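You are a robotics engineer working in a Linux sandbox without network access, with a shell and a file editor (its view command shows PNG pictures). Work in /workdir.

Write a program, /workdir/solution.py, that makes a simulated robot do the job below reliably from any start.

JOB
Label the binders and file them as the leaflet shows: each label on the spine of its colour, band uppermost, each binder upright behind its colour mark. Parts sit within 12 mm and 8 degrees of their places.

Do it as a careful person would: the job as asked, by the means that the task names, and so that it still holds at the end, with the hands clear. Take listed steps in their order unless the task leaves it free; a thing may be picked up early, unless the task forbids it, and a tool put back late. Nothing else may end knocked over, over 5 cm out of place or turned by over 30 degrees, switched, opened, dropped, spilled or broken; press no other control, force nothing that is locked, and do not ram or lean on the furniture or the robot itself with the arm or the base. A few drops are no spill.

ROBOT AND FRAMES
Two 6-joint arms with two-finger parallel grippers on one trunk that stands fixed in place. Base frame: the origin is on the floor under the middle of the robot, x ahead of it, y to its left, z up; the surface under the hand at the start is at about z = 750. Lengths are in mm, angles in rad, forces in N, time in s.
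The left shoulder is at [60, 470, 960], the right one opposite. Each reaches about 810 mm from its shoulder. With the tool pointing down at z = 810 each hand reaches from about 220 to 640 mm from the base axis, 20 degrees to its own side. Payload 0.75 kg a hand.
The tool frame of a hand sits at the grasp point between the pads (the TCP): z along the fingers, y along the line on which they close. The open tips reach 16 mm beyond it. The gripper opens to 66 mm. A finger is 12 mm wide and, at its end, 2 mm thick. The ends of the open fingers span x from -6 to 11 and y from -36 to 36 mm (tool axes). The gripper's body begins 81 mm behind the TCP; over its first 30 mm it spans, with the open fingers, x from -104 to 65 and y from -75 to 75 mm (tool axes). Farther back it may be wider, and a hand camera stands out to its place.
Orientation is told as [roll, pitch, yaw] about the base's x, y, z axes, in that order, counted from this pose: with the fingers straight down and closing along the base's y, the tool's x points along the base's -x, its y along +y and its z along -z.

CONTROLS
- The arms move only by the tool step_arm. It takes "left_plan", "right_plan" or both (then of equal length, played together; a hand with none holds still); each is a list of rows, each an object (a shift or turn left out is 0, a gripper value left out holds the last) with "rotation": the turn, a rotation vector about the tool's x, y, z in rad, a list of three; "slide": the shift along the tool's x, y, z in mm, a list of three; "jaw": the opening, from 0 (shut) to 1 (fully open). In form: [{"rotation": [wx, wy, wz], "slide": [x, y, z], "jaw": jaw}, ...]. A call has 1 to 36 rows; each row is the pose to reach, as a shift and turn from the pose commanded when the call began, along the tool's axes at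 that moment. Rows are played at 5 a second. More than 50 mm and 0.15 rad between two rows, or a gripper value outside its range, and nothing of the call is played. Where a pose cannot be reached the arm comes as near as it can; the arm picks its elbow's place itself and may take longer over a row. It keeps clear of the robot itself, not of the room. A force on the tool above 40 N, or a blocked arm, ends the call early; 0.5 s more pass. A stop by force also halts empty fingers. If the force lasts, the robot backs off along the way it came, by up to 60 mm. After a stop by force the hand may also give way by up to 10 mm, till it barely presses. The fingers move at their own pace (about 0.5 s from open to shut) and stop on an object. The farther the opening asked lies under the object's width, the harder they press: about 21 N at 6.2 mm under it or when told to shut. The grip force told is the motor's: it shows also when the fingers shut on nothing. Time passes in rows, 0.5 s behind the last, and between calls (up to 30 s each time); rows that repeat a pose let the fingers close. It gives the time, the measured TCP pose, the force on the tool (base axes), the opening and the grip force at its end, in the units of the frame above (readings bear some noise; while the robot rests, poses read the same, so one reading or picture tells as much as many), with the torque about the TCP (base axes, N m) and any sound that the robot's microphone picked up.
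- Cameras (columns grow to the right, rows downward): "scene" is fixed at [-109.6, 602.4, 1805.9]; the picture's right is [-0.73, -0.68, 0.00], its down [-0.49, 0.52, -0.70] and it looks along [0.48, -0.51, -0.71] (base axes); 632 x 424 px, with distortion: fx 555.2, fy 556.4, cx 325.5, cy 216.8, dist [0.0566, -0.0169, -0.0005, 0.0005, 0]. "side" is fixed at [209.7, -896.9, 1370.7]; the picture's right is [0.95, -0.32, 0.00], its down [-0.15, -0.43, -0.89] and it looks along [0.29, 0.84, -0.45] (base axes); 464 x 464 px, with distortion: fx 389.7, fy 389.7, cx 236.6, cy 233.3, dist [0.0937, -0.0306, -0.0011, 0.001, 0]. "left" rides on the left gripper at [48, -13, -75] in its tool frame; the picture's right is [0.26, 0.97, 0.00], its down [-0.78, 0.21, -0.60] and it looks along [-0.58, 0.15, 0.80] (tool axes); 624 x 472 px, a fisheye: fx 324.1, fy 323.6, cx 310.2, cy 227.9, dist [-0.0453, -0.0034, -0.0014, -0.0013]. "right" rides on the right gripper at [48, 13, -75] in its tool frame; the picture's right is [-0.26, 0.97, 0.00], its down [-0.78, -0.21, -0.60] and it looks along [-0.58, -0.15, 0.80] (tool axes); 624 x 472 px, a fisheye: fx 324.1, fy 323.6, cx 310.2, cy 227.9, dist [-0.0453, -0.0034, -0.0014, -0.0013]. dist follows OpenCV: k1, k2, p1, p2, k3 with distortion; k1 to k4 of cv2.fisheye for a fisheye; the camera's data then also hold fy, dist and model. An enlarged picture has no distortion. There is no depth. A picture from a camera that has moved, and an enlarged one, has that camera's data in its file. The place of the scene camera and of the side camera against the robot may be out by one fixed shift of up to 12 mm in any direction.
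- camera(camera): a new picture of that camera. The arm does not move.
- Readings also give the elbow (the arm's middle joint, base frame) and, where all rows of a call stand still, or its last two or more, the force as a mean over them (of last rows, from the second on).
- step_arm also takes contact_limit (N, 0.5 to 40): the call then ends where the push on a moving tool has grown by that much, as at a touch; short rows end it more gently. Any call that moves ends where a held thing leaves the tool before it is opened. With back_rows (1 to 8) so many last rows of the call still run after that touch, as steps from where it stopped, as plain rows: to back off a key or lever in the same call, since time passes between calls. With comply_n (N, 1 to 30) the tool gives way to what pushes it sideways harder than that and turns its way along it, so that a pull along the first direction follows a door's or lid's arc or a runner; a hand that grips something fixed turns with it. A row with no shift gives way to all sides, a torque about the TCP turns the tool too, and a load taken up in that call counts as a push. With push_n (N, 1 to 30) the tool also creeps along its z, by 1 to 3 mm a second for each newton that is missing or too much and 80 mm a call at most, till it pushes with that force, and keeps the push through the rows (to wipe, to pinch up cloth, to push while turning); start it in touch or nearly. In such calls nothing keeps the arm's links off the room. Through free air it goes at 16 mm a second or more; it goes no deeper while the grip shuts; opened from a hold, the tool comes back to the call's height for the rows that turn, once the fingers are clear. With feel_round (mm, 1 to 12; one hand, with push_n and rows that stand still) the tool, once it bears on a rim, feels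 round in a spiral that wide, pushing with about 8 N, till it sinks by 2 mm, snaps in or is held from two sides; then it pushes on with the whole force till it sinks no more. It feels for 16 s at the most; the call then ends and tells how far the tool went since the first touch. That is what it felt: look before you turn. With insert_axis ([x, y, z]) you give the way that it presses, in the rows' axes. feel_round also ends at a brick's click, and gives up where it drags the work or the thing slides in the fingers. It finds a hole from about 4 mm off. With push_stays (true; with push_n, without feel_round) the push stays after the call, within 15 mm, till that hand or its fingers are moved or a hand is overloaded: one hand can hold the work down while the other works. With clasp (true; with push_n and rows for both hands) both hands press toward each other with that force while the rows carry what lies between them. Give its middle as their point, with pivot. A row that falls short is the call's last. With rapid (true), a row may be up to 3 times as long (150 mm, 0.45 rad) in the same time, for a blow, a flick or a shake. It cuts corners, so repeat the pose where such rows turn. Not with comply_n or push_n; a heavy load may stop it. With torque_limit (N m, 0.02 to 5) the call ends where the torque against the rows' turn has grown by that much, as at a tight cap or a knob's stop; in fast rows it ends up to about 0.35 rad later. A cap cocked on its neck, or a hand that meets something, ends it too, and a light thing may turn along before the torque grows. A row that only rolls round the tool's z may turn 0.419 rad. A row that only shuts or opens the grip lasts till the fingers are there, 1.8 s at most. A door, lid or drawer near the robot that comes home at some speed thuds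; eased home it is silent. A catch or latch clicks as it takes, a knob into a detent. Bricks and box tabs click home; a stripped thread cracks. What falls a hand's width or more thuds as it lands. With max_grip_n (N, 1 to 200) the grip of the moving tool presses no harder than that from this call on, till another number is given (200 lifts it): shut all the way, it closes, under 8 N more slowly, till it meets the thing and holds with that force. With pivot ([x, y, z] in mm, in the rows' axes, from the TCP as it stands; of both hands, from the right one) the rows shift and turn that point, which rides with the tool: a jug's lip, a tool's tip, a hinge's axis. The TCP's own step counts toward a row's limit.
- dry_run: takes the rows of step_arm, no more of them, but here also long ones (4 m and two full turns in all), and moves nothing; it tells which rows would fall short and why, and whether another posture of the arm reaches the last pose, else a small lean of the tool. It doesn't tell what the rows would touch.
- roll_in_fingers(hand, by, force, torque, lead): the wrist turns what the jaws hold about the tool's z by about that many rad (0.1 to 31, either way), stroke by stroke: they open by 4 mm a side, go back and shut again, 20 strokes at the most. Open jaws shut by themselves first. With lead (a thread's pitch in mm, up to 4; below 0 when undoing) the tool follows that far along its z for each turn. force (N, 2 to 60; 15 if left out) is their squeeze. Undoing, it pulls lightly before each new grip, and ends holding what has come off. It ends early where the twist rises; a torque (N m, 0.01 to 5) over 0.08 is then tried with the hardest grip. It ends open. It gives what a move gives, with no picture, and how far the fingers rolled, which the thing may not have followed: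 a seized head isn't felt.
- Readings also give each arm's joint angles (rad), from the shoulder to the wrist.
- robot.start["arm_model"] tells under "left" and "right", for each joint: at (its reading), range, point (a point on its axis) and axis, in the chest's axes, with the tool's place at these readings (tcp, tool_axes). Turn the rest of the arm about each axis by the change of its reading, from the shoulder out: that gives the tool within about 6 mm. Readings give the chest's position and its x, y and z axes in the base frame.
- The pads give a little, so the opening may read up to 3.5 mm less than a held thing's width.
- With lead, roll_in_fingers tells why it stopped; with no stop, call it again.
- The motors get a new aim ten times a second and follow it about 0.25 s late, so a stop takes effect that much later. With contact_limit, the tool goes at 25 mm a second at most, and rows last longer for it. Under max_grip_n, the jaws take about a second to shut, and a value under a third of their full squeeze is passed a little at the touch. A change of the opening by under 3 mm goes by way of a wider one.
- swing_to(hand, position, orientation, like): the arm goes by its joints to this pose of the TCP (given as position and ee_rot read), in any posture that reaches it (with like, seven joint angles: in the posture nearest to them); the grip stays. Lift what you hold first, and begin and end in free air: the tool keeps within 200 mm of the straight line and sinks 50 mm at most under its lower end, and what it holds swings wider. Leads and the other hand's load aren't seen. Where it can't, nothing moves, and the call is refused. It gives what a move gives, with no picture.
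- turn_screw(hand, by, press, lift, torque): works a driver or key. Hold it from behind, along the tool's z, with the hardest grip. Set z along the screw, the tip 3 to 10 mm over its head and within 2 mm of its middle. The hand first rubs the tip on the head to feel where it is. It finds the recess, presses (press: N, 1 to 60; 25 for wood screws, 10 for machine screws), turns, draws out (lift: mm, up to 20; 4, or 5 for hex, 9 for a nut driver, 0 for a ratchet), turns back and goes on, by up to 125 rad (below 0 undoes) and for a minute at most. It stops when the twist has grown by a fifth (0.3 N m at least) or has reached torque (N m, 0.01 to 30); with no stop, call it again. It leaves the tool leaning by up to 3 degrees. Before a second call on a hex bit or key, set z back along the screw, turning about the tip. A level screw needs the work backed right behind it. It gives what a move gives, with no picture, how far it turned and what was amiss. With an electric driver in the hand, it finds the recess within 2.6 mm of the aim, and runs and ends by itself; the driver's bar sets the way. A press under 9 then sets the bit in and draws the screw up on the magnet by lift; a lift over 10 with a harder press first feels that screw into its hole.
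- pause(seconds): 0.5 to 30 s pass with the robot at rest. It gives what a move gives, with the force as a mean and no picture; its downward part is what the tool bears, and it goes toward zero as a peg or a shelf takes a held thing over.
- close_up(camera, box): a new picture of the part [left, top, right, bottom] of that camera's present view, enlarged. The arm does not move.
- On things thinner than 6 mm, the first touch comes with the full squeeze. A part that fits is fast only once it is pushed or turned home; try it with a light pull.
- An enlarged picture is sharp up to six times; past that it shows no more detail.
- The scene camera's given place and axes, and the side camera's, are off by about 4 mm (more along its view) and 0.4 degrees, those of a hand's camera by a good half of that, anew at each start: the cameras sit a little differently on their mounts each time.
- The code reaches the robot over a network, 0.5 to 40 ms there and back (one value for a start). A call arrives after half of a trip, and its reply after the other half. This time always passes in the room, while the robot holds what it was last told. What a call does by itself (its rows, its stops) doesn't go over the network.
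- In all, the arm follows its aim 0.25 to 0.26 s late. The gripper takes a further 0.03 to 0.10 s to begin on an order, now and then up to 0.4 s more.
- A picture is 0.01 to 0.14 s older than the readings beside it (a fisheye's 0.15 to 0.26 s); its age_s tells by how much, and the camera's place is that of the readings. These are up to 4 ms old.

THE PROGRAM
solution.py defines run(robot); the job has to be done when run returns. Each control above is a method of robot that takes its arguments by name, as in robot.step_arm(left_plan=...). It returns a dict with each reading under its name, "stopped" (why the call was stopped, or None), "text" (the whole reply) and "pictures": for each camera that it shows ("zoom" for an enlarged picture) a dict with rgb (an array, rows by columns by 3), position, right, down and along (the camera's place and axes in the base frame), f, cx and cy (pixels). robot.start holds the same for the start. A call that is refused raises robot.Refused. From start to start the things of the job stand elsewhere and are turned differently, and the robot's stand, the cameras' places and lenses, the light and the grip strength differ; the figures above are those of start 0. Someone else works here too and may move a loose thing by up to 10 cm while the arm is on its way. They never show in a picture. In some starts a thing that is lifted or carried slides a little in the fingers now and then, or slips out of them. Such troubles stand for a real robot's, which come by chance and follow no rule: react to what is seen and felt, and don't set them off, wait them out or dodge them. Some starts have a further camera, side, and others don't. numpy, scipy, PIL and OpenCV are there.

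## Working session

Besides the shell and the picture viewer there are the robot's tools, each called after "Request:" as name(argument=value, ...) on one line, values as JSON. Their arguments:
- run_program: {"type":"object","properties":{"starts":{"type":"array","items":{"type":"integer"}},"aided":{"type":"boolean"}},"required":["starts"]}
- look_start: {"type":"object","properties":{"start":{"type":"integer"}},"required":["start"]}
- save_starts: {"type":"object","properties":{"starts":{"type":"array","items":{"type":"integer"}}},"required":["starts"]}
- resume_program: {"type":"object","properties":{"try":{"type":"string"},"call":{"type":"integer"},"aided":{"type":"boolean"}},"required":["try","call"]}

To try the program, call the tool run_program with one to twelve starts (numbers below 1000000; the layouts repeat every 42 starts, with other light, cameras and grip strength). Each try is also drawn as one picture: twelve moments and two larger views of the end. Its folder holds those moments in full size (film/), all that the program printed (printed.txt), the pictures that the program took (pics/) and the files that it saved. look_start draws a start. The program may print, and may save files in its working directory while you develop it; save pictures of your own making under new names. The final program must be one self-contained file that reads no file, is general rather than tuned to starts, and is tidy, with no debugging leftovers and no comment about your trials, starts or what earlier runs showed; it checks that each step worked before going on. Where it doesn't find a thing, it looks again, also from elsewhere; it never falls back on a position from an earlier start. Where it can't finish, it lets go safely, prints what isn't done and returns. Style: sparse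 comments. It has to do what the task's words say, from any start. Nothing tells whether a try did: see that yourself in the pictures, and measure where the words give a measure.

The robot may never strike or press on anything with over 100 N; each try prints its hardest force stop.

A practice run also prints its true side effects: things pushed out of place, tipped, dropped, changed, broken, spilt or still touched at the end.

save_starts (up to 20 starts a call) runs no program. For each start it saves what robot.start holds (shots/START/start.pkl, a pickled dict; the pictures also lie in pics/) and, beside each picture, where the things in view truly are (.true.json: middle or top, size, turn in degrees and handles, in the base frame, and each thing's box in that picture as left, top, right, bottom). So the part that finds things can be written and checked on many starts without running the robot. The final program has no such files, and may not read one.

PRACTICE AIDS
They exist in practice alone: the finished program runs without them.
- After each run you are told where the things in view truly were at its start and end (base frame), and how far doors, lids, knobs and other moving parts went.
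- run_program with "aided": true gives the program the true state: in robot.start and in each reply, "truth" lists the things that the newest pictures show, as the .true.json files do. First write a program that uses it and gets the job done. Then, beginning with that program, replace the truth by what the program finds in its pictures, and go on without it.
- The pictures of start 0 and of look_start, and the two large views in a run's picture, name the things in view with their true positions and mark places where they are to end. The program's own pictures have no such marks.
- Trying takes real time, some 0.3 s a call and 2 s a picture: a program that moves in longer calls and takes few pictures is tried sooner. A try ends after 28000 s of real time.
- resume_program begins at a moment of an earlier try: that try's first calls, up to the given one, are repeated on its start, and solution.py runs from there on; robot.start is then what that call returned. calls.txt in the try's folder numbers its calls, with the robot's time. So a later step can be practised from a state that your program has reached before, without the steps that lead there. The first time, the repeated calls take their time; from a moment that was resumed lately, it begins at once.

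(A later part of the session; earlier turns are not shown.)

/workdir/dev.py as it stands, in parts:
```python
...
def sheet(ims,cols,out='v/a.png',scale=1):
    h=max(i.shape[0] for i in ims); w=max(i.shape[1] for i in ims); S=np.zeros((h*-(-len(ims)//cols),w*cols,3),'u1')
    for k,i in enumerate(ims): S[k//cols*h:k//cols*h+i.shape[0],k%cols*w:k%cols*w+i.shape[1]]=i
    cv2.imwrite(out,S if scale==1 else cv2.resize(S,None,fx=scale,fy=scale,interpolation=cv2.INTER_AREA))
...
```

```bash
cd /workdir; cat src/70_job.py src/80_steps.py
```

```text
# ------------------------------------------------------------------ choices
# Of hand, grip and place; each gives (room, cost, ...).

class Planner(Scene):

    def exits(self, binder, rim=SPINE):
        """Ways to lift a binder clear of what it stands in."""
        if self.over_holder(binder):
            back, spans = -self.holder[:3, 1], ((98, 92), (84, 142), (14, 209))
        elif self.over_sorter(binder, 60) or in_sorter(binder):
            back, spans = -(binder if in_sorter(binder) else self.sorter)[:3, 0], ((40, 190), (110, 190), (180, 190))
        else:
            return [np.array([lifted(binder, 45)]) if squarely(binder) else righted(binder, rim)]
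        return [np.array([lifted(binder, 58), shift(*back * far + up * Z) @ binder]) for far, up in spans]

    def spine_choice(self, colour, station):
        boxes, binder = self.obstacles((colour,)), self.binders[colour]
        options = []
        for k, way in enumerate(self.exits(binder)):
            for lean in (0.15, 0.3, 0.45, 0.6):
                for arm in (self.left, self.right)[:1 + (binder[1, 3] < 0)]:
                    room = min(comfort(arm, poses @ spine_grip(lean), boxes, 36, fingers=False)
                               for poses in ([binder, *way], [station, lifted(station, 70)]))
                    options.append((room, 0.2 * abs(lean - 0.3) + 0.02 * k, arm, spine_grip(lean), way))
        return best_of(options)

    def label_choice(self, colour, station):
        boxes, options = self.obstacles((colour,)), []
        for arm, (cost, G) in product(self.arms.values(), LOOSE_GRIPS if colour in self.loose else LABEL_GRIPS):
            source, target = self.label_source(colour) @ G, station @ shift(LABEL_ON_SPINE) @ G
            room = min(comfort(arm, [source, lifted(source, 45)], boxes + [binder_box(station)], fingers=False),
                       comfort(arm, [target, lifted(target, 50)], boxes))
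            options.append((room, cost + 0.02 * (arm is self.left), arm, G))
        return best_of(options)

    def press_choice(self, colour, station):
        place, boxes = station @ shift(LABEL_ON_SPINE), self.obstacles((colour,))
        return best_of((comfort(self.right, [place @ G, lifted(place @ G, 60)], boxes),
                        0.1 * apart(self.right.pose, place @ G)[1], G)
                       for G in (grasp((0, 0, 0), 0, flip) @ TIP for flip in (False, True)))

    def tipping_choice(self, colour, binder, rim=TOP):
        boxes, way = self.obstacles((colour,)), tipped(binder, rim)
        room = min(binder_room(T, boxes) for T in (binder, way[-2]))
        return best_of((min(room, comfort(self.right, [backed(binder @ G, 60), binder @ G, *way @ G], boxes, 40)),
                        0.2 * abs((binder @ G)[2, 2] + 0.57) + 0.05 * ((binder @ G)[2, 0] < 0), G)
                       for G in TIPPING_GRIPS[rim, tipping_sense(binder, rim)])

    def station_room(self, colour, station, *more):
        """How well the work that is left can be done on a binder that stands spine up here."""
        room = 1
        for choice in (self.tipping_choice, *more, *[self.press_choice] * (colour not in self.ready),
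                       *[self.label_choice] * (colour in self.labels or colour in self.loose)):
            if room > 0:
                room = min(room, choice(colour, station)[0])
        return room

    def station_choice(self, colour):
        places = grid([250, 280, 320], np.arange(-140, 21, 40), STAND_TOP, np.radians([-95, -78, -60]))
        return first_good((self.station_room(colour, flat(*place), self.spine_choice), cost, flat(*place))
                          for cost, place in by_cost(np.hypot(places[:, 0] - 255, places[:, 1] + 60) / 1000, places))

    def badly_placed(self, colour):
        room = self.station_room(colour, self.binders[colour])
        return room < 0.1 and self.station_choice(colour)[0] > room + 0.4

    def filing_choice(self, colour, holder):
        boxes = self.obstacles((colour, 'holder', *self.filed))
        filled = [box(holder, (-112, -90, 0), (112, 90, 213))]
        hemmed_in = self.filed & set(COLOURS[COLOURS.index(colour)::self.near_side][1:])
        entries = LONG_ENTRIES if hemmed_in else ENTRIES
        ways = [np.array(entry_poses(holder, colour, entry)) for entry in entries]
        clear = []
        for way in ways:
            front = apply(way[:-4], BINDER_BALLS[:, :3]).reshape(-1, 3)
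            front = front[apply(inv(holder), front)[:, 1] < -100]
            clear.append(gaps(front, 12, boxes[1:]).min() / 25 if len(front) else 1)
        pairs = [(k, G) for k in range(len(entries)) for G in FILING_GRIPS]
        ahead = apply(inv(np.array([ways[k][0] @ G for k, G in pairs]) @ self.right.mount), [apply(holder, (0, 0, 100))])[:, 0]
        costs = 0.25 * np.maximum(np.arccos(ahead[:, 2] / norm(ahead, axis=1)) - 0.5, 0)
        costs += [0.04 * k + abs(G[2, 3] + 84) / 500 + 0.15 * abs(G[2, 2]) for k, G in pairs]
        return first_good((min(clear[k], comfort(self.right, [*ways[k] @ G, backed(ways[k][-1] @ G, 45)],
                                                  boxes + filled, fingers=False)),
                           cost, G, entries[k]) for cost, (k, G) in by_cost(costs, pairs))

    def drag_choice(self, target):
        """How to hold the holder's near wall, to draw it over the table to the target."""
        boxes = self.obstacles(('holder', *self.filed))
        own = holder_boxes(np.eye(4)) + [binder_box(slot_place(colour)) for colour in self.filed]
        feet = np.array([(x, y, 30) for x in (-112, 0, 112) for y in (-92, 0, 92)])
        way = np.array([self.holder] + line_of_poses(self.holder, target, 40, 0.2))
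        free = gaps(apply(way, feet), 0, DESK_ENDS + boxes[len(ROOM):])
        clear = 1 if (free >= np.minimum(np.minimum(free[0], free[-1] if self.home is not None else 15), 15) - 2).all() else -1
        return best_of((min(clear, (gaps(apply(G, HAND_BALLS[:, :3]), HAND_BALLS[:, 3], own).min() + 8) / 25,
                            comfort(self.right, np.concatenate([backed(way[:1] @ G, 55), way @ G, backed(way[-1:] @ G, 55)]),
                                    boxes, 24)),
                        0.1 * abs(G[2, 2] + 0.7), G) for G in WALL_GRIPS[self.near_side])

    def pull_choice(self, colours):
        """Where to draw the holder so that the right hand reaches the slots of these colours."""
        def option(cost, far, turn):
            target = self.holder @ shift(*rot(2, turn)[:, 0] * far * self.near_side)
            room = self.drag_choice(target)[0]
            for colour in colours:
                if room > 0:
                    room = min(room, self.filing_choice(colour, target)[0])
            return room, cost, target

        pulls = list(product(range(30, 220, 15), np.radians([0, 15, -15, 30, -30, 50, -50])))
        costs = [far / 400 + 0.12 * abs(turn) for far, turn in pulls]
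        return first_good(option(cost, *pull) for cost, pull in by_cost(costs, pulls))

    def top_room(self, colour, place, G):
        return comfort(self.right, [lifted(place @ G, 40), place @ G, backed(place @ G, 60)], self.obstacles((colour,)), 40)

    def upright_choice(self, colour, first):
        """Where to set the binder down upright from the first grip, to take it up with the one for filing."""
        second, entry = self.filing_choice(colour, self.holder)[2:]
        before_slot = self.right.ik(entry_poses(self.holder, colour, entry)[0] @ second)
        places = np.array([flat(*place) @ UPRIGHT for place in
                           grid([260, 310, 370], np.arange(-320, -39, 56), UPRIGHT_TOP, np.radians(np.arange(-180, 180, 20)))])
        travel = 1.5 * np.abs(self.right.ik(places @ second) - before_slot).max(1)
        travel += np.abs(self.right.ik(places @ first) - self.right.ik(self.binders[colour] @ first)).max(1)
        boxes = self.obstacles((colour,))
        return first_good((min(binder_room(T, boxes), self.top_room(colour, T, first), self.top_room(colour, T, second)), cost, T)
                          for cost, T in by_cost(travel / 12, places))

    def free_places(self, arm):
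        """Where the held binder can be stood on the table, nearest first."""
        held, boxes = arm.pose @ arm.load, self.obstacles()
        rim = upper_rim(held)
        places = around(level(held @ RIMS[rim], TABLE + DEPTHS[rim]), 280, 35, 1.2, 0.4)
        places = np.array([flat(*place) for place in places]) @ inv(RIMS[rim])
        for _, T in by_cost(np.abs(arm.ik(places @ inv(arm.load)) - arm.q).sum(1), places):
            tool = T @ inv(arm.load)
            if binder_room(T, boxes) > 1 and comfort(arm, [lifted(tool, 35), backed(tool, 60)], boxes) > 0.4:
                yield T

    def good_places(self, colour, rim):
        """Where a binder can stand with this rim up for its next step."""
        boxes, G = self.obstacles((colour,)), self.filing_choice(colour, self.holder)[2]

        def room(T):
            if rim == SPINE:
                return self.station_room(colour, T)
            if rim == TOP and colour in self.ready:
                return self.top_room(colour, T, G)
            return self.tipping_choice(colour, T, TOP if rim == FORE else SPINE)[0]

        places = grid([255, 290, 330, 375], np.arange(-300, 40, 40), TABLE + DEPTHS[rim], np.radians(np.arange(-180, 180, 20)))
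        places = np.array([flat(*place) for place in places]) @ inv(RIMS[rim])
        rooms = np.array([room(T) if binder_room(T, boxes) > 0.8 else -1 for T in places])
        return places[rooms > np.clip(0.6 * rooms.max(), 0.1, 0.4)]

    def restand_choice(self, colour):
        """Hand, grip, way up and new place for a binder that cannot be worked on as it is."""
        binder, boxes, snug = self.binders[colour], self.obstacles((colour,)), self.over_holder(self.binders[colour])
        steps_left, opening = (1, 0, 1, 2) if colour in self.ready else (0, 1, 2, 1), 32 if snug else 38
        holds, costs, places = [], [], {}
        for rim in range(4):
            rise = (binder @ RIMS[rim])[2, 2]
            if rise > 0.3:
                grips, ways = LIFTING_GRIPS[rim], [way for way in self.exits(binder, rim) if binder_room(way[-1], boxes) > -0.3]
            elif rise > -0.3 and standing(binder) and binder_room(tipped(binder, rim)[-2], boxes) > 0.2:
                grips, ways = TIPPING_GRIPS[rim, tipping_sense(binder, rim)], [tipped(binder, rim)]
            else:
                continue
            for G, way, arm in product(grips, ways, self.arms.values()):
                holds.append((arm, rim, G, way))
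                tool = way[-1] @ G
                costs.append(0.6 * steps_left[rim] + norm((tool - way[-1] @ MIDDLE)[:2, 3]) / 250 + 0.05 * tool[2, 2])

        def option(cost, arm, rim, G, way):
            room = comfort(arm, [backed(binder @ G, 60), binder @ G, *way @ G], boxes, fingers=False)
            if room > 0:
                room = min(room, (finger_gap(binder @ G, opening, boxes) + (12 if snug else 3)) / 12)
            if room > 0 and rim not in places:
                places[rim] = self.good_places(colour, rim)
            if room <= 0 or not len(places[rim]):
                return -9, cost
            q = arm.ik(places[rim] @ G)
            travel = np.abs(q - arm.ik(way[-1] @ G)).max(1) / 12 + 9 * (slack(q) < 0.05)
            at_place, _, place = first_good((comfort(arm, [lifted(T @ G, 35), T @ G, backed(T @ G, 60)], boxes, 44), far, T)
                                            for far, T in islice(by_cost(travel, places[rim]), 12))
            return min(room, at_place) if at_place > 0 else -9, cost, arm, G, opening, way, place

        return first_good(option(cost, *hold) for cost, hold in by_cost(costs, holds))

    def clasp_choice(self, colour, binder, arm):
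        """How this hand presses on its end of a flat binder."""
        boxes = self.obstacles((colour,))
        end = np.sign(binder[1, 0] * SHOULDER[arm.side][1])
        ways = [(end, lean, spin) for lean in (0.65, 0.5, 0.85) for spin in np.radians([70, 110, -70, -110, 50, 130, -50, -130])]

        def room(way):
            T = clasping(binder, *way, 14)
            reach = comfort(arm, [lifted(T, 50), T, hoisted(binder, T, 165)], boxes, 66, fingers=False)
            return reach if reach <= 0 else min(reach, finger_gap(T, 66, boxes[1:]) / 15)

        return first_good((room(way), k / 150, way) for k, way in enumerate(ways))

    def raising_room(self, colour, binder):
        room = min(abs(binder[1, 0]) * 4 - 2, binder_room(binder, self.obstacles((colour,))) + 0.3)
        for arm in self.arms.values():
            if room > 0:
                room = min(room, self.clasp_choice(colour, binder, arm)[0])
        return room

    def raising_distances(self, colour, walls):
        """For each pose of the grid of lying poses, how long the way is to one from which the binder can be raised."""
        face = pose(rot(0, np.copysign(np.pi / 2, self.binders[colour][2, 1]))) @ inv(MIDDLE)
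        x, y, yaw = np.moveaxis(np.indices(LYING_COUNTS), 0, -1).reshape(-1, 3).T * LYING_STEPS[:, None] + LYING_FIRST[:, None]
        T = np.tile(np.eye(4), (len(x), 1, 1))
        T[:, :3, :3], T[:, 0, 3], T[:, 1, 3], T[:, 2, 3] = rot(2, yaw), x, y, TABLE + 11
        T = T @ face
        free, rooms = gaps(apply(T, BINDER_OUTLINE), 0, walls).min(1), np.zeros(len(T))
        for k in np.nonzero((free > 3) & (np.abs(np.sin(yaw)) > 0.8) & (np.abs(x - 340) < 72) & (np.abs(y + 70) < 260))[0]:
            rooms[k] = self.raising_room(colour, T[k])
        left = np.where(rooms > np.clip(0.6 * rooms.max(), 0.1, 0.45), 0, 1e4).reshape(LYING_COUNTS)
        toll = 1 + np.maximum(3 - free, 0).reshape(LYING_COUNTS) / 4
        toll[[0, -1]] = toll[:, [0, -1]] = 60
        for _, axis, sense in product(range(50), range(3), (1, -1)):
            left = np.minimum(left, np.roll(left, sense, axis) + toll * LYING_STEPS[axis] * (1, 1, 220)[axis])
        return left

    def stroke_choice(self, colour):
        """A stroke of the shut fingers that brings a fallen binder nearer to a place where it can be raised."""
        binder, boxes = self.binders[colour], self.obstacles((colour,))
        # A flat binder slides under the labels' ends, and some way under the robot's platform.
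        walls = [(shift(-75 * squarely(binder)) @ boxes[1][0], boxes[1][1])] + [(T, half) for T, half in boxes[2:] if half[2] > 5]
        walls = [(T, half + 500 * np.abs(T[2, :3]).round()) for T, half in walls]
        spots, moves, presses = random_strokes(binder, 5000)
        steep = abs(binder[2, 1]) < 0.94
        ways = shoved(binder, spots, moves, np.where(presses | steep, 500, 100))
        ends = ways[:, -1] @ MIDDLE
        cells = (np.c_[ends[:, :2, 3], np.arctan2(ends[:, 1, 0], ends[:, 0, 0])] - LYING_FIRST) / LYING_STEPS
        left = map_coordinates(self.raising_distances(colour, walls), cells.T, order=1, mode='grid-wrap')
        before, free = (gaps(apply(T, BINDER_OUTLINE), 0, walls) for T in (binder, ways))
< truncated lines 239-457 >
...label(self, colour):
        """If a missing label shows nowhere, not on its spine either, the binder is filed without it."""
        if not any(self.find_label(colour, distance) or self.look_at_spine(colour) for distance in (260, 330, 220)):
            self.ready.add(colour)

    def press_label(self, colour):
        arm, G = self.right, self.press_choice(colour, self.binders[colour])[2]
        self.go(arm, lifted(self.binders[colour] @ shift(LABEL_ON_SPINE) @ G, 60), jaw=50)
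        place = self.check_label(colour)
        if apart(arm.pose, place @ G)[0] > 80:
            self.go(arm, lifted(place @ G, 60))
        arm.jaw(0, max_grip_n=200)
        for x in (0, -22, 22):
            spot = place @ shift(x) @ G
            arm.settle(lifted(spot, 8), 2)
            arm.slide(lifted(spot, -9), step=4)
            arm.send([arm.aim] * 3)
            show(arm, 'pressed', spot)
            arm.slide(lifted(spot, 8), step=10)
        arm.slide(lifted(place @ G, 60), step=20)
        arm.jaw(50)
        self.check_label(colour)
        self.ready.add(colour)
        tell(colour + ' spine label', colour + ' binder')

    def stand_upright(self, colour):
        """Tips a binder up by its top, and stands it where it can be taken for filing."""
        G, = chosen(self.tipping_choice(colour, self.binders[colour]), f'tip the {colour} binder')
        place, = chosen(self.upright_choice(colour, G), f'stand the {colour} binder upright')
        DBG('stand', (place @ TOP_EDGE)[:3, 3], np.degrees(yaw_of(place @ TOP_EDGE)).round())
        self.carry(self.right, colour, G, lambda T: backed(T, 60), 40, tipped(self.binders[colour]), place)

    def restand(self, colour):
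        """Brings a binder that has fallen, or stands wrongly or out of reach, one step nearer to being worked on."""
        binder = self.binders[colour]
        room, _, *plan = self.restand_choice(colour)
        DBG('restand', room, *([plan[0].side, plan[1][:3, 3], upper_rim(plan[-1]), apply(plan[-1], (0, 0, -84))] if room > 0 else []))
        if room > 0:
            arm, G, opening, way, place = plan
            self.carry(arm, colour, G, lambda T: backed(T, 60), opening, way, place)
        elif standing(binder) or self.over_holder(binder):
            self.lose(colour)
            raise Trouble(f'no hand can take the {colour} binder')
        elif squarely(binder) and self.raising_room(colour, binder) > 0.1:
            self.raise_binder(colour)
        else:
            self.shove(colour)

    def shove(self, colour):
        room, _, *plan = self.stroke_choice(colour)
        if room <= 0:
            self.lose(colour)
            raise Trouble(f'the {colour} binder lies where no hand can move it')
        (arm, path, presses, expected), planned = plan, self.binders[colour]
        DBG('shove', room, arm.side, path[1][:3, 3], path[2][:3, 3], apply(expected, (0, 0, -84)), np.degrees(yaw_of(expected @ inv(planned))))
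        if self.seen_by.get(colour) is not arm and not self.look_at_binder(arm, colour):
            raise Lost(colour)
        self.go(arm, path[0], 66)
        self.see_anyhow(arm, arm.view(), colour)
        change = shift(*((self.binders[colour] - planned) @ MIDDLE)[:3, 3] * (1, 1, 0))
        start, end = change @ path[1:3]
        arm.jaw(0, max_grip_n=200)
        arm.settle(lifted(start, 25), 2)
        self.lose(colour)
        try:
            arm.slide(start, step=6)
            if presses:
                arm.send([arm.aim] * 6, push_n=8)
            show(arm, 'touch', start)
            arm.slide(end, step=9, **({'push_n': 8} if presses else {}))
            show(arm, 'shoved', end)
        finally:
            arm.slide(lifted(arm.pose, 70), step=20)
            arm.anchor()
        self.binders[colour] = change @ expected
        if not self.look_at_binder(arm, colour, tries=1):
            self.lose(colour)
        else:
            DBG('   turned', np.degrees(yaw_of(self.binders[colour] @ inv(planned)))); tell(colour + ' binder')

    def raise_binder(self, colour):
        """Lifts a flat binder between the fingertips of both hands until it hangs, and stands it on its fore edge."""
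        ways = {arm: self.clasp_choice(colour, self.binders[colour], arm)[2] for arm in self.arms.values()}
        outward = {arm: way[0] * self.binders[colour][:3, 0] for arm, way in ways.items()}
        hands, touching, pressing = {}, {}, {}

        def play(*legs):
            """Each leg is a number of rows and what becomes of a hand's pose in them."""
            rows = {arm: [] for arm in hands}
            for count, change in legs:
                for arm in hands:
                    rows[arm] += list(np.linspace(hands[arm], change(arm), count + 1)[1:])
                    hands[arm] = rows[arm][-1]
            together(self.robot, rows)
            for arm in hands: show(arm, 'played', hands[arm])

        try:
            for arm, way in ways.items():
                if not self.home_in(arm, lambda: lifted(clasping(self.binders[colour], *way, 18), 50),
                                    lambda view: self.see_anyhow(arm, view, colour), 66, False, 2):
                    raise Lost(colour)
                binder = self.binders[colour]
                hands[arm], arm.waiting = clasping(binder, *way, 18), True
                touching[arm], pressing[arm] = clasping(binder, *way, -4), clasping(binder, *way, -4, 9)
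                arm.settle(lifted(hands[arm], 22), 2, 2, step=12)
                arm.settle(hands[arm], 1.5, step=8)
                show(arm, 'beside', hands[arm])
                if apart(arm.pose, hands[arm])[0] > 7:
                    raise Blocked(f'something is in the way of the {arm.side} hand')
            self.binders[colour] = level(binder @ MIDDLE, STAND_TOP)
            play((5, touching.get), (3, pressing.get))
            play((3, lambda arm: lifted(hands[arm], 12)), (18, lambda arm: hoisted(binder, pressing[arm], 168)), (8, hands.get))
            play((6, lambda arm: lifted(hands[arm], -25)))
            for _ in range(4):
                overhang = self.see_overhang(colour)
                tell(colour + ' binder')
                if norm(overhang) < 6:
                    break
                play((6, lambda arm: shift(*-overhang - 2 * Z) @ hands[arm]))
            play((12, lambda arm: shift(*outward[arm] * 26) @ hands[arm]))
        finally:
            for arm in hands:
                arm.waiting = False
            for arm in hands:
                arm.slide(backed(arm.pose, 55), step=20)
        if not self.look_at_binder(self.right, colour):
            raise Lost(colour)

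    def enter(self, way):
        """Takes the held binder into its slot, and lowers it behind the lip as far as it goes."""
        arm = self.right
        arm.creep(*way[1:-3])
        arm.settle(way[-4], 2, 2, step=12)
        show(arm, 'entering', way[-4])
        arm.creep(way[-3], stage=32, came=way[:-4])
        arm.lower(way[-2:], step=10)
        show(arm, 'down', way[-1])

    def file(self, colour):
        arm = self.right
        room, _, G, entry = self.filing_choice(colour, self.holder)
        DBG('filing', room, G[2, 3] + 84, np.degrees(np.arcsin(-G[2, 2])).round(), entry)
        if room <= 0:
            raise Trouble(f'the {colour} slot is out of reach')
        if self.top_room(colour, self.binders[colour], G) <= 0.1:
            return self.restand(colour)
        self.grip_binder(arm, colour, G, lambda T: backed(T, 60), 40)
        arm.slide(lifted(arm.pose, 40), step=15)

        def way():
            return [T @ inv(arm.load) for T in entry_poses(self.holder, colour, entry)]

        for attempt in range(3):
            if not self.look_past_binder(lambda: way()[0]):
                raise Lost('holder')
            if self.home_in(arm, lambda: way()[0], self.glimpse_holder, abreast=False):
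                tell(colour + ' binder', 'binder holder')
                try:
                    self.enter([shift(*self.holder[:3, 1] * (0, 4, -4)[attempt]) @ T for T in way()])
                    break
                except Blocked as trouble:
                    note(self, trouble)
        else:
            raise Lost('holder')
        self.filed.add(colour)
        arm.release(27)
        arm.slide(backed(arm.pose, 45), step=15)
        view = arm.view()
        self.glimpse_holder(view)
        if not (self.see_filed(view, colour)
                or self.look_at_holder(lambda view: self.see_holder(view) and self.see_filed(view, colour))):
            self.binders[colour] = self.slot(colour)
            raise Lost(colour)
        tell(colour + ' binder', 'binder holder', colour + ' spine label')

    def put_label_back(self, arm):
        colour = arm.colour
        k = self.places_on_block[colour]

        def goal(height):
            return lifted(self.block @ label_place(k) @ inv(arm.label), height)

        self.home_in(arm, lambda: goal(35), lambda view: self.see_block(arm, view), abreast=False, within=2)
        arm.settle(goal(1), 1, step=8)
        arm.release(30)
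        self.labels[colour] = k
        arm.slide(lifted(arm.pose, 40), step=15)

    def step(self, colour, later):
        """Does the next thing that this binder needs."""
        binder = self.binders.get(colour)
        holding = next((arm for arm in self.arms.values() if arm.label is not None), None)
        if self.left.load is not None or self.right.load is not None:
            self.let_go(self.left if self.right.load is None else self.right)
        elif holding and (binder is None or not spine_up(binder) or in_sorter(binder)):
            self.put_label_back(holding)
        elif holding:
            self.lay_label(colour, holding)
        elif binder is None:
            self.find_binder(colour)
        elif colour in self.ready and in_place(inv(self.slot(colour) @ TOP_EDGE) @ binder @ TOP_EDGE):
            self.filed.add(colour)
            del self.binders[colour]
        elif colour in self.ready and upright(binder):
            self.place_holder([colour, *later])
            self.file(colour)
        elif not spine_up(binder):
            self.restand(colour)
        elif in_sorter(binder) or self.badly_placed(colour):
            self.place_holder([colour, *later])
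            self.bring(colour)
        elif colour in self.labels or colour in self.loose:
            self.take_label(colour)
        elif colour in self.ready:
            self.stand_upright(colour)
        elif colour in self.laid:
            self.press_label(colour)
        else:
            self.seek_label(colour)

    def let_go(self, arm):
        """Stands a held binder on the table."""
        arm.view(top=True)
        for place in islice(self.free_places(arm), 0, 30, 10):
            try:
                return self.set_down(arm, place)
            except Trouble:
                if arm.load is None:
                    raise
        colour, height = arm.colour, apply(arm.pose @ arm.load, BINDER_CORNERS)[:, 2].min() - TABLE
        with suppress(Blocked):
            arm.slide(lifted(arm.pose, -height), step=5, contact_limit=8)
        self.last_seen[colour] = arm.pose @ arm.load
        arm.release(24, 44)
        arm.slide(backed(arm.pose, 60), step=20)

    def draw_back(self, arm):
        """Opens a hand that has lost its load, and lifts it off."""
        arm.jaw(30, 2)
        ways = [shift(-back, 0, up) @ arm.pose for up in (110, 70, 30) for back in (0, 40)]
        arm.slide(next((T for T in ways if slack(arm.ik(T)) > 0), arm.pose), step=20)
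        arm.anchor()

    def recover(self, trouble):
        if self.last_move and not isinstance(trouble, Slip):
            arm, goal = self.last_move
            arm.shunned.append(goal)
        if isinstance(trouble, Slip):
            self.last_seen[trouble.colour if trouble.thing == 'binder' else trouble.colour + ' label'] = trouble.place
            self.draw_back(trouble.arm)
        elif isinstance(trouble, Lost) and trouble.name in self.binders:
            self.lose(trouble.name)
        elif isinstance(trouble, Lost) and trouble.name.endswith('label'):
            self.last_seen[trouble.name] = self.loose.pop(trouble.name.split()[0])
        for arm in self.arms.values():
            if arm.load is not None:
                self.let_go(arm)
        if isinstance(trouble, Lost) and trouble.name == 'holder':
            self.look_at_holder() or self.find_holder()
        elif isinstance(trouble, Lost) and trouble.name == 'block':
            self.look_at_block(self.right)

    def attempt(self, action, *arguments):
        """Whether an action went through; if not, it puts things in order for another try."""
        self.last_move = None
        for setbacks in range(5):
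            try:
                action(*arguments)
                return setbacks == 0
            except Exception as trouble:
                note(self, trouble)
                if setbacks and not isinstance(trouble, (Slip, Lost)):
                    break
                action, arguments = self.recover, [trouble]
        return False

    def finish(self, colour, later):
        troubles = 0
        for _ in range(50):
            if colour in self.filed or troubles > 7:
                break
            troubles += not self.attempt(self.step, colour, later)
        if colour not in self.filed and colour not in self.binders:
            self.attempt(self.find_binder, colour)
        for arm in self.arms.values():
            if arm.label is not None:
                self.attempt(self.put_label_back, arm)
            arm.shunned.clear()

    def label_and_file(self):
        """Works from the farthest slot to the nearest, and then takes up again what was left."""
        order = COLOURS[::self.near_side]
        for _ in range(2):
            for colour in order:
                DBG('=====', colour)
                self.finish(colour, [other for other in order if other != colour and other not in self.filed])
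            self.attempt(self.return_holder)

    def work(self):
        if any(self.attempt(self.survey) for _ in range(3)):
            self.label_and_file()
        for arm in self.arms.values():
            self.attempt(self.rest, arm)

    def left_undone(self):
        for colour in COLOURS:
            if colour not in self.ready or colour not in self.laid:
                yield f'the {colour} label is not on its binder'
            elif norm(self.laid[colour][:3, 3]) > 12 or abs(yaw_of(self.laid[colour])) > np.radians(8):
                yield f'the {colour} label sits askew'
            if colour not in self.filed:
                yield f'the {colour} binder is not filed'
        if self.holder_drawn_out(45):
            yield 'the holder is not back in its place'


def run(robot):
    job = Job(robot)
    job.work()
    undone = list(job.left_undone())
    print('Not done: ' + '; '.join(undone) if undone else 'All six binders are labelled and filed.')
```

```bash
cd /workdir; cat > /tmp/s1.py <<'E'
from dev import *
d='runs/070_start208/pics/'
import cv2
names=['706_left','711_right','722_right','725_right','734_right','737_right']
ims=[cv2.imread(d+n+'.png')[:,:,::-1].copy() for n in names]
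for im,n in zip(ims,names): cv2.putText(im,n,(5,20),0,0.7,(255,255,0),2)
sheet(ims,3,scale=1.0)
E
python3 /tmp/s1.py 2>&1 | tail -3 || true; PYTHONPATH=/workdir python3 /tmp/s1.py; sed -n 655,700p runs/070_start208/calls.txt | cut -c1-220
```

```text
655 886.5 s pause
656 886.5 s camera
657 887.3 s step_arm
658 888.0 s step_arm
659 888.8 s step_arm
660 890.2 s step_arm
661 891.1 s step_arm
662 892.2 s step_arm
663 893.0 s step_arm
664 894.9 s step_arm
665 899.0 s step_arm
666 900.1 s pause
667 900.1 s camera
668 901.6 s step_arm
669 902.7 s pause
670 902.7 s camera
671 903.6 s step_arm
672 904.4 s step_arm
673 905.7 s step_arm
674 906.6 s step_arm
675 907.5 s step_arm
676 908.9 s step_arm
677 910.2 s step_arm
678 911.2 s pause
679 911.3 s camera
680 915.3 s step_arm
681 916.4 s pause
682 916.4 s camera
683 921.8 s step_arm
684 922.9 s pause
685 922.9 s camera
686 925.6 s step_arm
687 926.6 s pause
688 926.6 s camera
689 930.1 s step_arm
690 931.1 s pause
691 931.1 s camera
692 934.8 s step_arm
693 940.0 s step_arm
694 941.0 s pause
695 941.0 s camera
696 941.9 s step_arm
697 942.9 s pause
698 942.9 s camera
699 944.1 s step_arm
700 944.9 s step_armTraceback (most recent call last):
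  File "/tmp/s1.py", line 1, in <module>
    from dev import *
  File "/workdir/dev.py", line 2, in <module>
    for _f in sorted(glob.glob('/workdir/src/[1-9][05]_*.py')): exec(compile(open(_f).read(),_f,'exec'))
                                                                ~~~~^^^^^^^^^^^^^^^^^^^^^^^^^^^^^^^^^^^^
  File "/workdir/src/10_base.py", line 5, in <module>
    import cv2
ModuleNotFoundError: No module named 'cv2'
```

```bash
cd /workdir; sed -n 1,225p src/80_steps.py
```

```text
# -------------------------------------------------------------------- steps

class Job(Planner):

    def survey(self):
        for arm in self.arms.values():
            arm.anchor()
            self.calibrate(arm)
        self.find_labels()
        self.align(self.right)
        self.find_holder()
        self.look_at_holder(avoid=[self.right.pose])
        self.near_side = 1 if apply(inv(self.holder), SHOULDER['right'])[0] > 0 else -1
        self.look_at_block(self.left)
        self.align(self.left)
        self.find_binders()

    def home_in(self, arm, goal, see, jaw=None, abreast=True, within=1.0):
        """Looks and corrects until the hand stands where goal() wants it; abreast puts the camera in the grip's plane."""
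        aside = shift(y=-arm.mount[1, 3] * abreast)
        if slack(arm.ik(goal() @ aside)) < 0:
            aside = np.eye(4)
        for _ in range(4):
            self.go(arm, goal() @ aside, jaw)
            if not see(arm.view(top=True)):
                return False
            far, angle = apart(arm.pose, goal() @ aside)
            DBG('  home', round(far, 1), round(np.degrees(angle), 1))
            if far < 12 and angle < 0.06:
                arm.settle(goal(), within)
                return True
        return False

    def shut(self, arm, low, high, wide, back, name, force=200):
        """Closes the fingers; unless they meet something of the right width, it lets go again."""
        if arm.jaw(0, max_grip_n=force) > high:
            arm.jaw(0, 5)
        if not low <= arm.opening <= high:
            show(arm, 'missed')
            arm.jaw(wide, 2)
            arm.slide(back, step=15)
            raise Lost(name)

    def drag_holder(self, target):
        arm = self.right
        room, _, G = self.drag_choice(target)
        DBG('drag', room, self.holder[:2, 3], target[:2, 3], np.degrees(yaw_of(inv(self.holder) @ target)).round())
        if room <= 0:
            raise Trouble('the holder cannot be moved')
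        if not self.home_in(arm, lambda: backed(self.holder @ G, 55), self.holder_unmoved, 24, False, 2):
            raise Lost('holder')
        arm.creep(self.holder @ G)
        self.shut(arm, 1, 6, 24, backed(arm.pose, 55), 'holder')
        if self.home is None:
            self.home = self.holder
        try:
            arm.slide(target @ G, step=8)
            short = (target @ G - arm.pose)[:2, 3]
            if 5 < norm(short) < 20:
                arm.slide(shift(*short) @ target @ G, step=8)
        finally:
            show(arm, 'dragged', target @ G)
            self.holder = level(arm.pose @ inv(G), TABLE)
            self.seen_by.pop('holder')
            arm.release(24)
            arm.slide(backed(arm.pose, 55), step=15)
        if not self.look_at_holder():
            raise Lost('holder')
        tell('binder holder')

    def holder_drawn_out(self, far=33):
        return self.home is not None and apart(self.holder, self.home)[0] > far

    def return_holder(self, colours=()):
        """Puts the holder back near its place, if the slots of these colours can be reached there with some to spare."""
        if self.holder_drawn_out():
            way = (self.holder - self.home)[:3, 3] / apart(self.holder, self.home)[0]
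            target, beyond = (shift(*far * way) @ self.home for far in (18, 8))
            needed = 0.15 if len(self.filed) >= 4 else 0.5
            reached = len(colours) < 2 or all(self.filing_choice(c, T)[0] > needed for c in colours for T in (target, beyond))
            if reached and self.drag_choice(target)[0] > 0:
                self.drag_holder(target)

    def place_holder(self, colours):
        """Draws the holder nearer for the slots that are out of reach, and puts it back once those are filled."""
        if len(self.filed) > self.filed_when_drawn:
            self.return_holder(colours[:2])
        room = self.filing_choice(colours[0], self.holder)[0]
        if room <= (0.1 if len(self.filed) >= 4 else 0.4):
            better, _, target = self.pull_choice(colours[:3])
            if better > max(room, 0) + 0.1 * (room > 0.3):
                self.drag_holder(target)
                self.filed_when_drawn = len(self.filed)
            elif room <= 0:
                raise Trouble(f'the {colours[0]} slot is out of reach')

    def grip_binder(self, arm, colour, G, approach, opening):
        if not self.home_in(arm, lambda: approach(self.binders[colour] @ G), lambda view: self.see_standing(arm, view, colour),
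                            opening, within=1.5):
            raise Lost(colour)
        binder = self.binders[colour]
        arm.creep(binder @ G, stage=32)
        show(arm, 'at binder', binder @ G)
        self.shut(arm, 18, 25, opening, approach(binder @ G), colour)
        off = G @ inv(arm.pose) @ self.binders.pop(colour)
        arm.load, arm.colour = inv(G) @ pose(rot(1, rotvec(off)[1]), off[:3, 3] * (1, 0, 1)), colour

    def set_down(self, arm, place):
        self.go(arm, lifted(place, 35) @ inv(arm.load))
        arm.settle(lifted(place, 24) @ inv(arm.load), 1.5)
        arm.lower(lifted(place, height) @ inv(arm.load) for height in (11, -2))
        show(arm, 'down', place @ inv(arm.load))
        colour = arm.colour
        self.binders[colour], self.seen_by[colour] = place, arm
        arm.release(24, 44)
        arm.slide(backed(arm.pose, 60), step=20)
        if spine_up(place):
            seen = self.see_binder(arm, arm.view(), colour)
        else:
            seen = (self.look_at_upright if upright(place) else self.look_at_binder)(arm, colour)
        if not seen:
            raise Lost(colour)
        tell(colour + ' spine label', colour + ' binder')

    def carry(self, arm, colour, G, approach, opening, way, place):
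        """Takes a binder, leads it along a way that was planned from where it was thought to be, and stands it down."""
        planned = self.binders[colour]
        self.grip_binder(arm, colour, G, approach, opening)
        arm.slide(*(arm.pose @ arm.load @ inv(planned) @ way @ inv(arm.load)), step=20)
        self.set_down(arm, place)

    def bring(self, colour):
        """Carries a binder by its spine to where both hands can work on it."""
        room, _, station = self.station_choice(colour)
        DBG('station', room, station[:2, 3], np.degrees(yaw_of(station)).round())
        reach, _, arm, G, way = self.spine_choice(colour, station)
        if min(room + 0.4, reach + 0.4 * in_sorter(self.binders[colour])) < 0:
            return self.restand(colour)
        self.carry(arm, colour, G, lambda T: lifted(T, 45), 36, way, station)

    def pinch(self, arm, goal):
        """Closes the bare fingertips on a label; on the soft pads above them it reads narrower, and its glue would cling."""
        for height in (0, 2.5):
            arm.settle(lifted(goal, height), 0.8, 2, step=10)
            arm.come_down(lifted(goal, height), 1.6)
            if not 12 < arm.jaw(0, 3, max_grip_n=8) < 17:
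                break
            show(arm, 'too deep', goal)
            arm.jaw(30, 2)

    def take_label(self, colour):
        """Pinches a label by its edges; one that lies loose, with the fingertips pressed down beside it."""
        arm, G = chosen(self.label_choice(colour, self.binders[colour]), f'take the {colour} label', -0.5)
        loose = colour in self.loose
        name = colour + ' label' if loose else 'block'

        def grip(height):
            return lifted(self.label_source(colour) @ G, height)

        def see(view):
            return self.see_label(arm, view, colour) if loose else self.see_block(arm, view)

        if not self.home_in(arm, lambda: grip(30), see, 30, False, 2):
            raise Lost(name)
        if loose:
            arm.settle(grip(5), 0.8, step=10)
            arm.slide(grip(-4), step=3)
            arm.send([arm.aim] * 8, 0, max_grip_n=8)
        else:
            self.pinch(arm, grip(0))
        show(arm, 'at label', grip(0))
        self.shut(arm, 14, 20, 30, grip(30), name, 8)
        arm.label, arm.colour = inv(arm.pose) @ self.label_source(colour), colour
        del (self.loose if loose else self.labels)[colour]
        arm.slide(lifted(arm.pose, 45), step=8)

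    def lay_label(self, colour, arm):
        def goal(height):
            return lifted(self.binders[colour] @ shift(LABEL_ON_SPINE) @ inv(arm.label), height)

        if not self.home_in(arm, lambda: goal(35), lambda view: self.see_binder(arm, view, colour), within=2):
            raise Lost(colour)
        height = 7 + (arm.pose @ arm.label)[2, 3] - (arm.pose @ inv(TIP))[2, 3]
        arm.settle(goal(height), 1.5, 2, step=8)
        show(arm, 'over spine', goal(height))
        arm.release(30)
        self.laid[colour] = np.eye(4)
        arm.slide(lifted(arm.pose, 40), step=15, jaw=50)

    def check_label(self, colour):
        """Where a label that was laid on its spine is now."""
        if not (self.see_spine(self.right.view(), colour) or self.look_at_spine(colour)):
            del self.laid[colour]
            self.last_seen[colour + ' label'] = self.binders[colour] @ shift(LABEL_ON_SPINE)
            raise Trouble(f'the {colour} label does not show on its spine')
        return self.binders[colour] @ shift(LABEL_ON_SPINE) @ self.laid[colour]

    def seek_label(self, colour):
        """If a missing label shows nowhere, not on its spine either, the binder is filed without it."""
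        if not any(self.find_label(colour, distance) or self.look_at_spine(colour) for distance in (260, 330, 220)):
            self.ready.add(colour)

    def press_label(self, colour):
        arm, G = self.right, self.press_choice(colour, self.binders[colour])[2]
        self.go(arm, lifted(self.binders[colour] @ shift(LABEL_ON_SPINE) @ G, 60), jaw=50)
        place = self.check_label(colour)
        if apart(arm.pose, place @ G)[0] > 80:
            self.go(arm, lifted(place @ G, 60))
        arm.jaw(0, max_grip_n=200)
        for x in (0, -22, 22):
            spot = place @ shift(x) @ G
            arm.settle(lifted(spot, 8), 2)
            arm.slide(lifted(spot, -9), step=4)
            arm.send([arm.aim] * 3)
            show(arm, 'pressed', spot)
            arm.slide(lifted(spot, 8), step=10)
        arm.slide(lifted(place @ G, 60), step=20)
        arm.jaw(50)
        self.check_label(colour)
        self.ready.add(colour)
        tell(colour + ' spine label', colour + ' binder')

    def stand_upright(self, colour):
        """Tips a binder up by its top, and stands it where it can be taken for filing."""
        G, = chosen(self.tipping_choice(colour, self.binders[colour]), f'tip the {colour} binder')
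```

```bash
cd /workdir; echo $PYTHONPATH; cp /tmp/s1.py ./s1.py; python3 s1.py; cat dev.py
```

```text
import json,glob,os,sys
for _f in sorted(glob.glob('/workdir/src/[1-9][05]_*.py')): exec(compile(open(_f).read(),_f,'exec'))
def project0(p,P):
    d=np.atleast_2d(P)-p['position']; x,y,z=d@p['right'],d@p['down'],d@p['along']
    if p.get('model')=='fisheye':
        r=np.hypot(x,y)+1e-9; t=np.arctan2(r,z); k=p['dist']; g=t*(1+k[0]*t**2+k[1]*t**4+k[2]*t**6+k[3]*t**8)/r; u,v=x*g,y*g
    else:
        u,v=x/z,y/z
        if 'dist' in p:
            k=p['dist']; r2=u*u+v*v; g=1+k[0]*r2+k[1]*r2**2+k[4]*r2**3
            u,v=u*g+2*k[2]*u*v+k[3]*(r2+2*u*u),v*g+k[2]*(r2+2*v*v)+2*k[3]*u*v
    return np.c_[p['f']*u+p['cx'],p.get('fy',p['f'])*v+p['cy']]
def load(f):
    f=f[:-4] if f.endswith('.png') else f
    p=json.load(open(f+'.json'))
    p={k:(np.array(v) if isinstance(v,list) else v) for k,v in p.items()}
    p['rgb']=cv2.imread(f+'.png')[...,::-1].copy(); return p
def rectify(p,T,xr,yr,s,grid=10,gamma=1):
    A,B=np.meshgrid(np.arange(xr[0],xr[1],1/s),np.arange(yr[1],yr[0],-1/s))
    P=np.c_[A.ravel(),B.ravel(),0*A.ravel()]@T[:3,:3].T+T[:3,3]
    u=project0(p,P).astype('f4').reshape(*A.shape,2)
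    im=cv2.remap(p['rgb'],u[...,0],u[...,1],cv2.INTER_CUBIC)[...,::-1]
    im=(255*(im/255.)**gamma).astype('u1').copy()
    if grid:
      for x in range(int(np.ceil(xr[0]/grid)*grid),xr[1],grid):
        c=int(round((x-xr[0])*s)); im[::6,c]=(255,255,0); cv2.putText(im,str(x),(c+1,im.shape[0]-4),0,.33,(255,255,255),1)
      for y in range(int(np.ceil(yr[0]/grid)*grid),yr[1],grid):
        c=min(int(round((yr[1]-y)*s)),im.shape[0]-1); im[c,::6]=(255,255,0); cv2.putText(im,str(y),(1,c-1),0,.33,(255,255,255),1)
    return im
def truths(s):
    T={}
    for f in glob.glob(f'/workdir/shots/{s}/pics/*.true.json'):
        for t in json.load(open(f))['things']: T[t['name']]=t
    return T
def sheet(ims,cols,out='v/a.png',scale=1):
    h=max(i.shape[0] for i in ims); w=max(i.shape[1] for i in ims); S=np.zeros((h*-(-len(ims)//cols),w*cols,3),'u1')
    for k,i in enumerate(ims): S[k//cols*h:k//cols*h+i.shape[0],k%cols*w:k%cols*w+i.shape[1]]=i
    cv2.imwrite(out,S if scale==1 else cv2.resize(S,None,fx=scale,fy=scale,interpolation=cv2.INTER_AREA))
def overlay(v,T,E,f=None,s=1,gamma=.7,im=None):
    if im is None: im=cv2.resize((255*(v.lens['rgb'][...,::-1]/255.)**gamma).astype('u1'),None,fx=s,fy=s,interpolation=cv2.INTER_CUBIC)
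    for k,u in enumerate(v.project(apply(T,E[:,:3]))):
        if f is None or f.shown[k]: cv2.circle(im,tuple(((u+.5)*s).astype(int)),1 if s>1 else 0,(0,255,0) if f is None or f.agree[k] else (255,0,255),-1 if s>1 else 2)
    return im
def logview(d,e):
    p=dict(e['pic']); p['rgb']=cv2.imread(picfile(d,e['n']))[...,::-1].copy()
    v=View(p); v.cover_fingers(e['mount'],e['opening']); return v
def trueplace(t,n):
    if 'holder' in n: return flat(*t['centre'][:2],750,np.radians(t['yaw']))
    return flat(*t['centre'][:2],BLOCK_TOP if 'block' in n else t['foot_top_z'][1],np.radians(t['yaw']+90))

def picfile(d,n):
    calls=[int(l.split()[0]) for l in open(d+'/calls.txt') if l.split()[-1:]==['camera']]
    fs=[f for f in sorted(glob.glob(d+'/pics/*.png'),key=lambda f:int(os.path.basename(f).split('_')[0])) if '/000_' not in f]
    return fs[calls.index(n)-len(calls)]
def fitview(d,e,s=1):
    v=logview(d,e)
    class F: shown=e['shown']; agree=e['agree']
    x=e['x'] if len(e['x'])==15 else np.zeros(15)
    T=shift(*(e['error']+x[:9])[6:])@fk(e['side'],e['q']+(e['error']+x[:9])[:6])
    im=overlay(v,inv(T@e['mount'])@e['place'],e['edges'],F,s)
    cv2.putText(im,f"{d.split('start')[1]} #{e['n']} "+' '.join(str(t) for t in e['tag'][:5]),(5,15),0,.5,(255,255,255),1); return im
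def fits(*specs,cols=2,scale=1):
    """specs: (run, start, call numbers or negative log indices)"""
    ims=[]
    for r,s,*ns in specs:
        d=glob.glob(f'/workdir/runs/{r:03d}_start{s}*')[0] if not os.path.exists(f'/workdir/runs/{r:03d}_start{s}') else f'/workdir/runs/{r:03d}_start{s}'
        L=pickle.load(open(d+'/log.pkl','rb'))
        for n in ns:
            es=[L[n]] if n<0 else [e for e in L if e['n']==n][:1]
            ims+= [fitview(d,e) for e in es] or [cv2.imread(picfile(d,n))]
    sheet(ims,cols,scale=scale)
class FA(Arm):
    def __init__(s,e):
        s.side=e['side']; s.q=e['q']; s.error=e['error']; s.doubt=e['doubt']; s.mount=e['mount']; s.opening=e['opening']; s.load=e['load']; s.label=None
```

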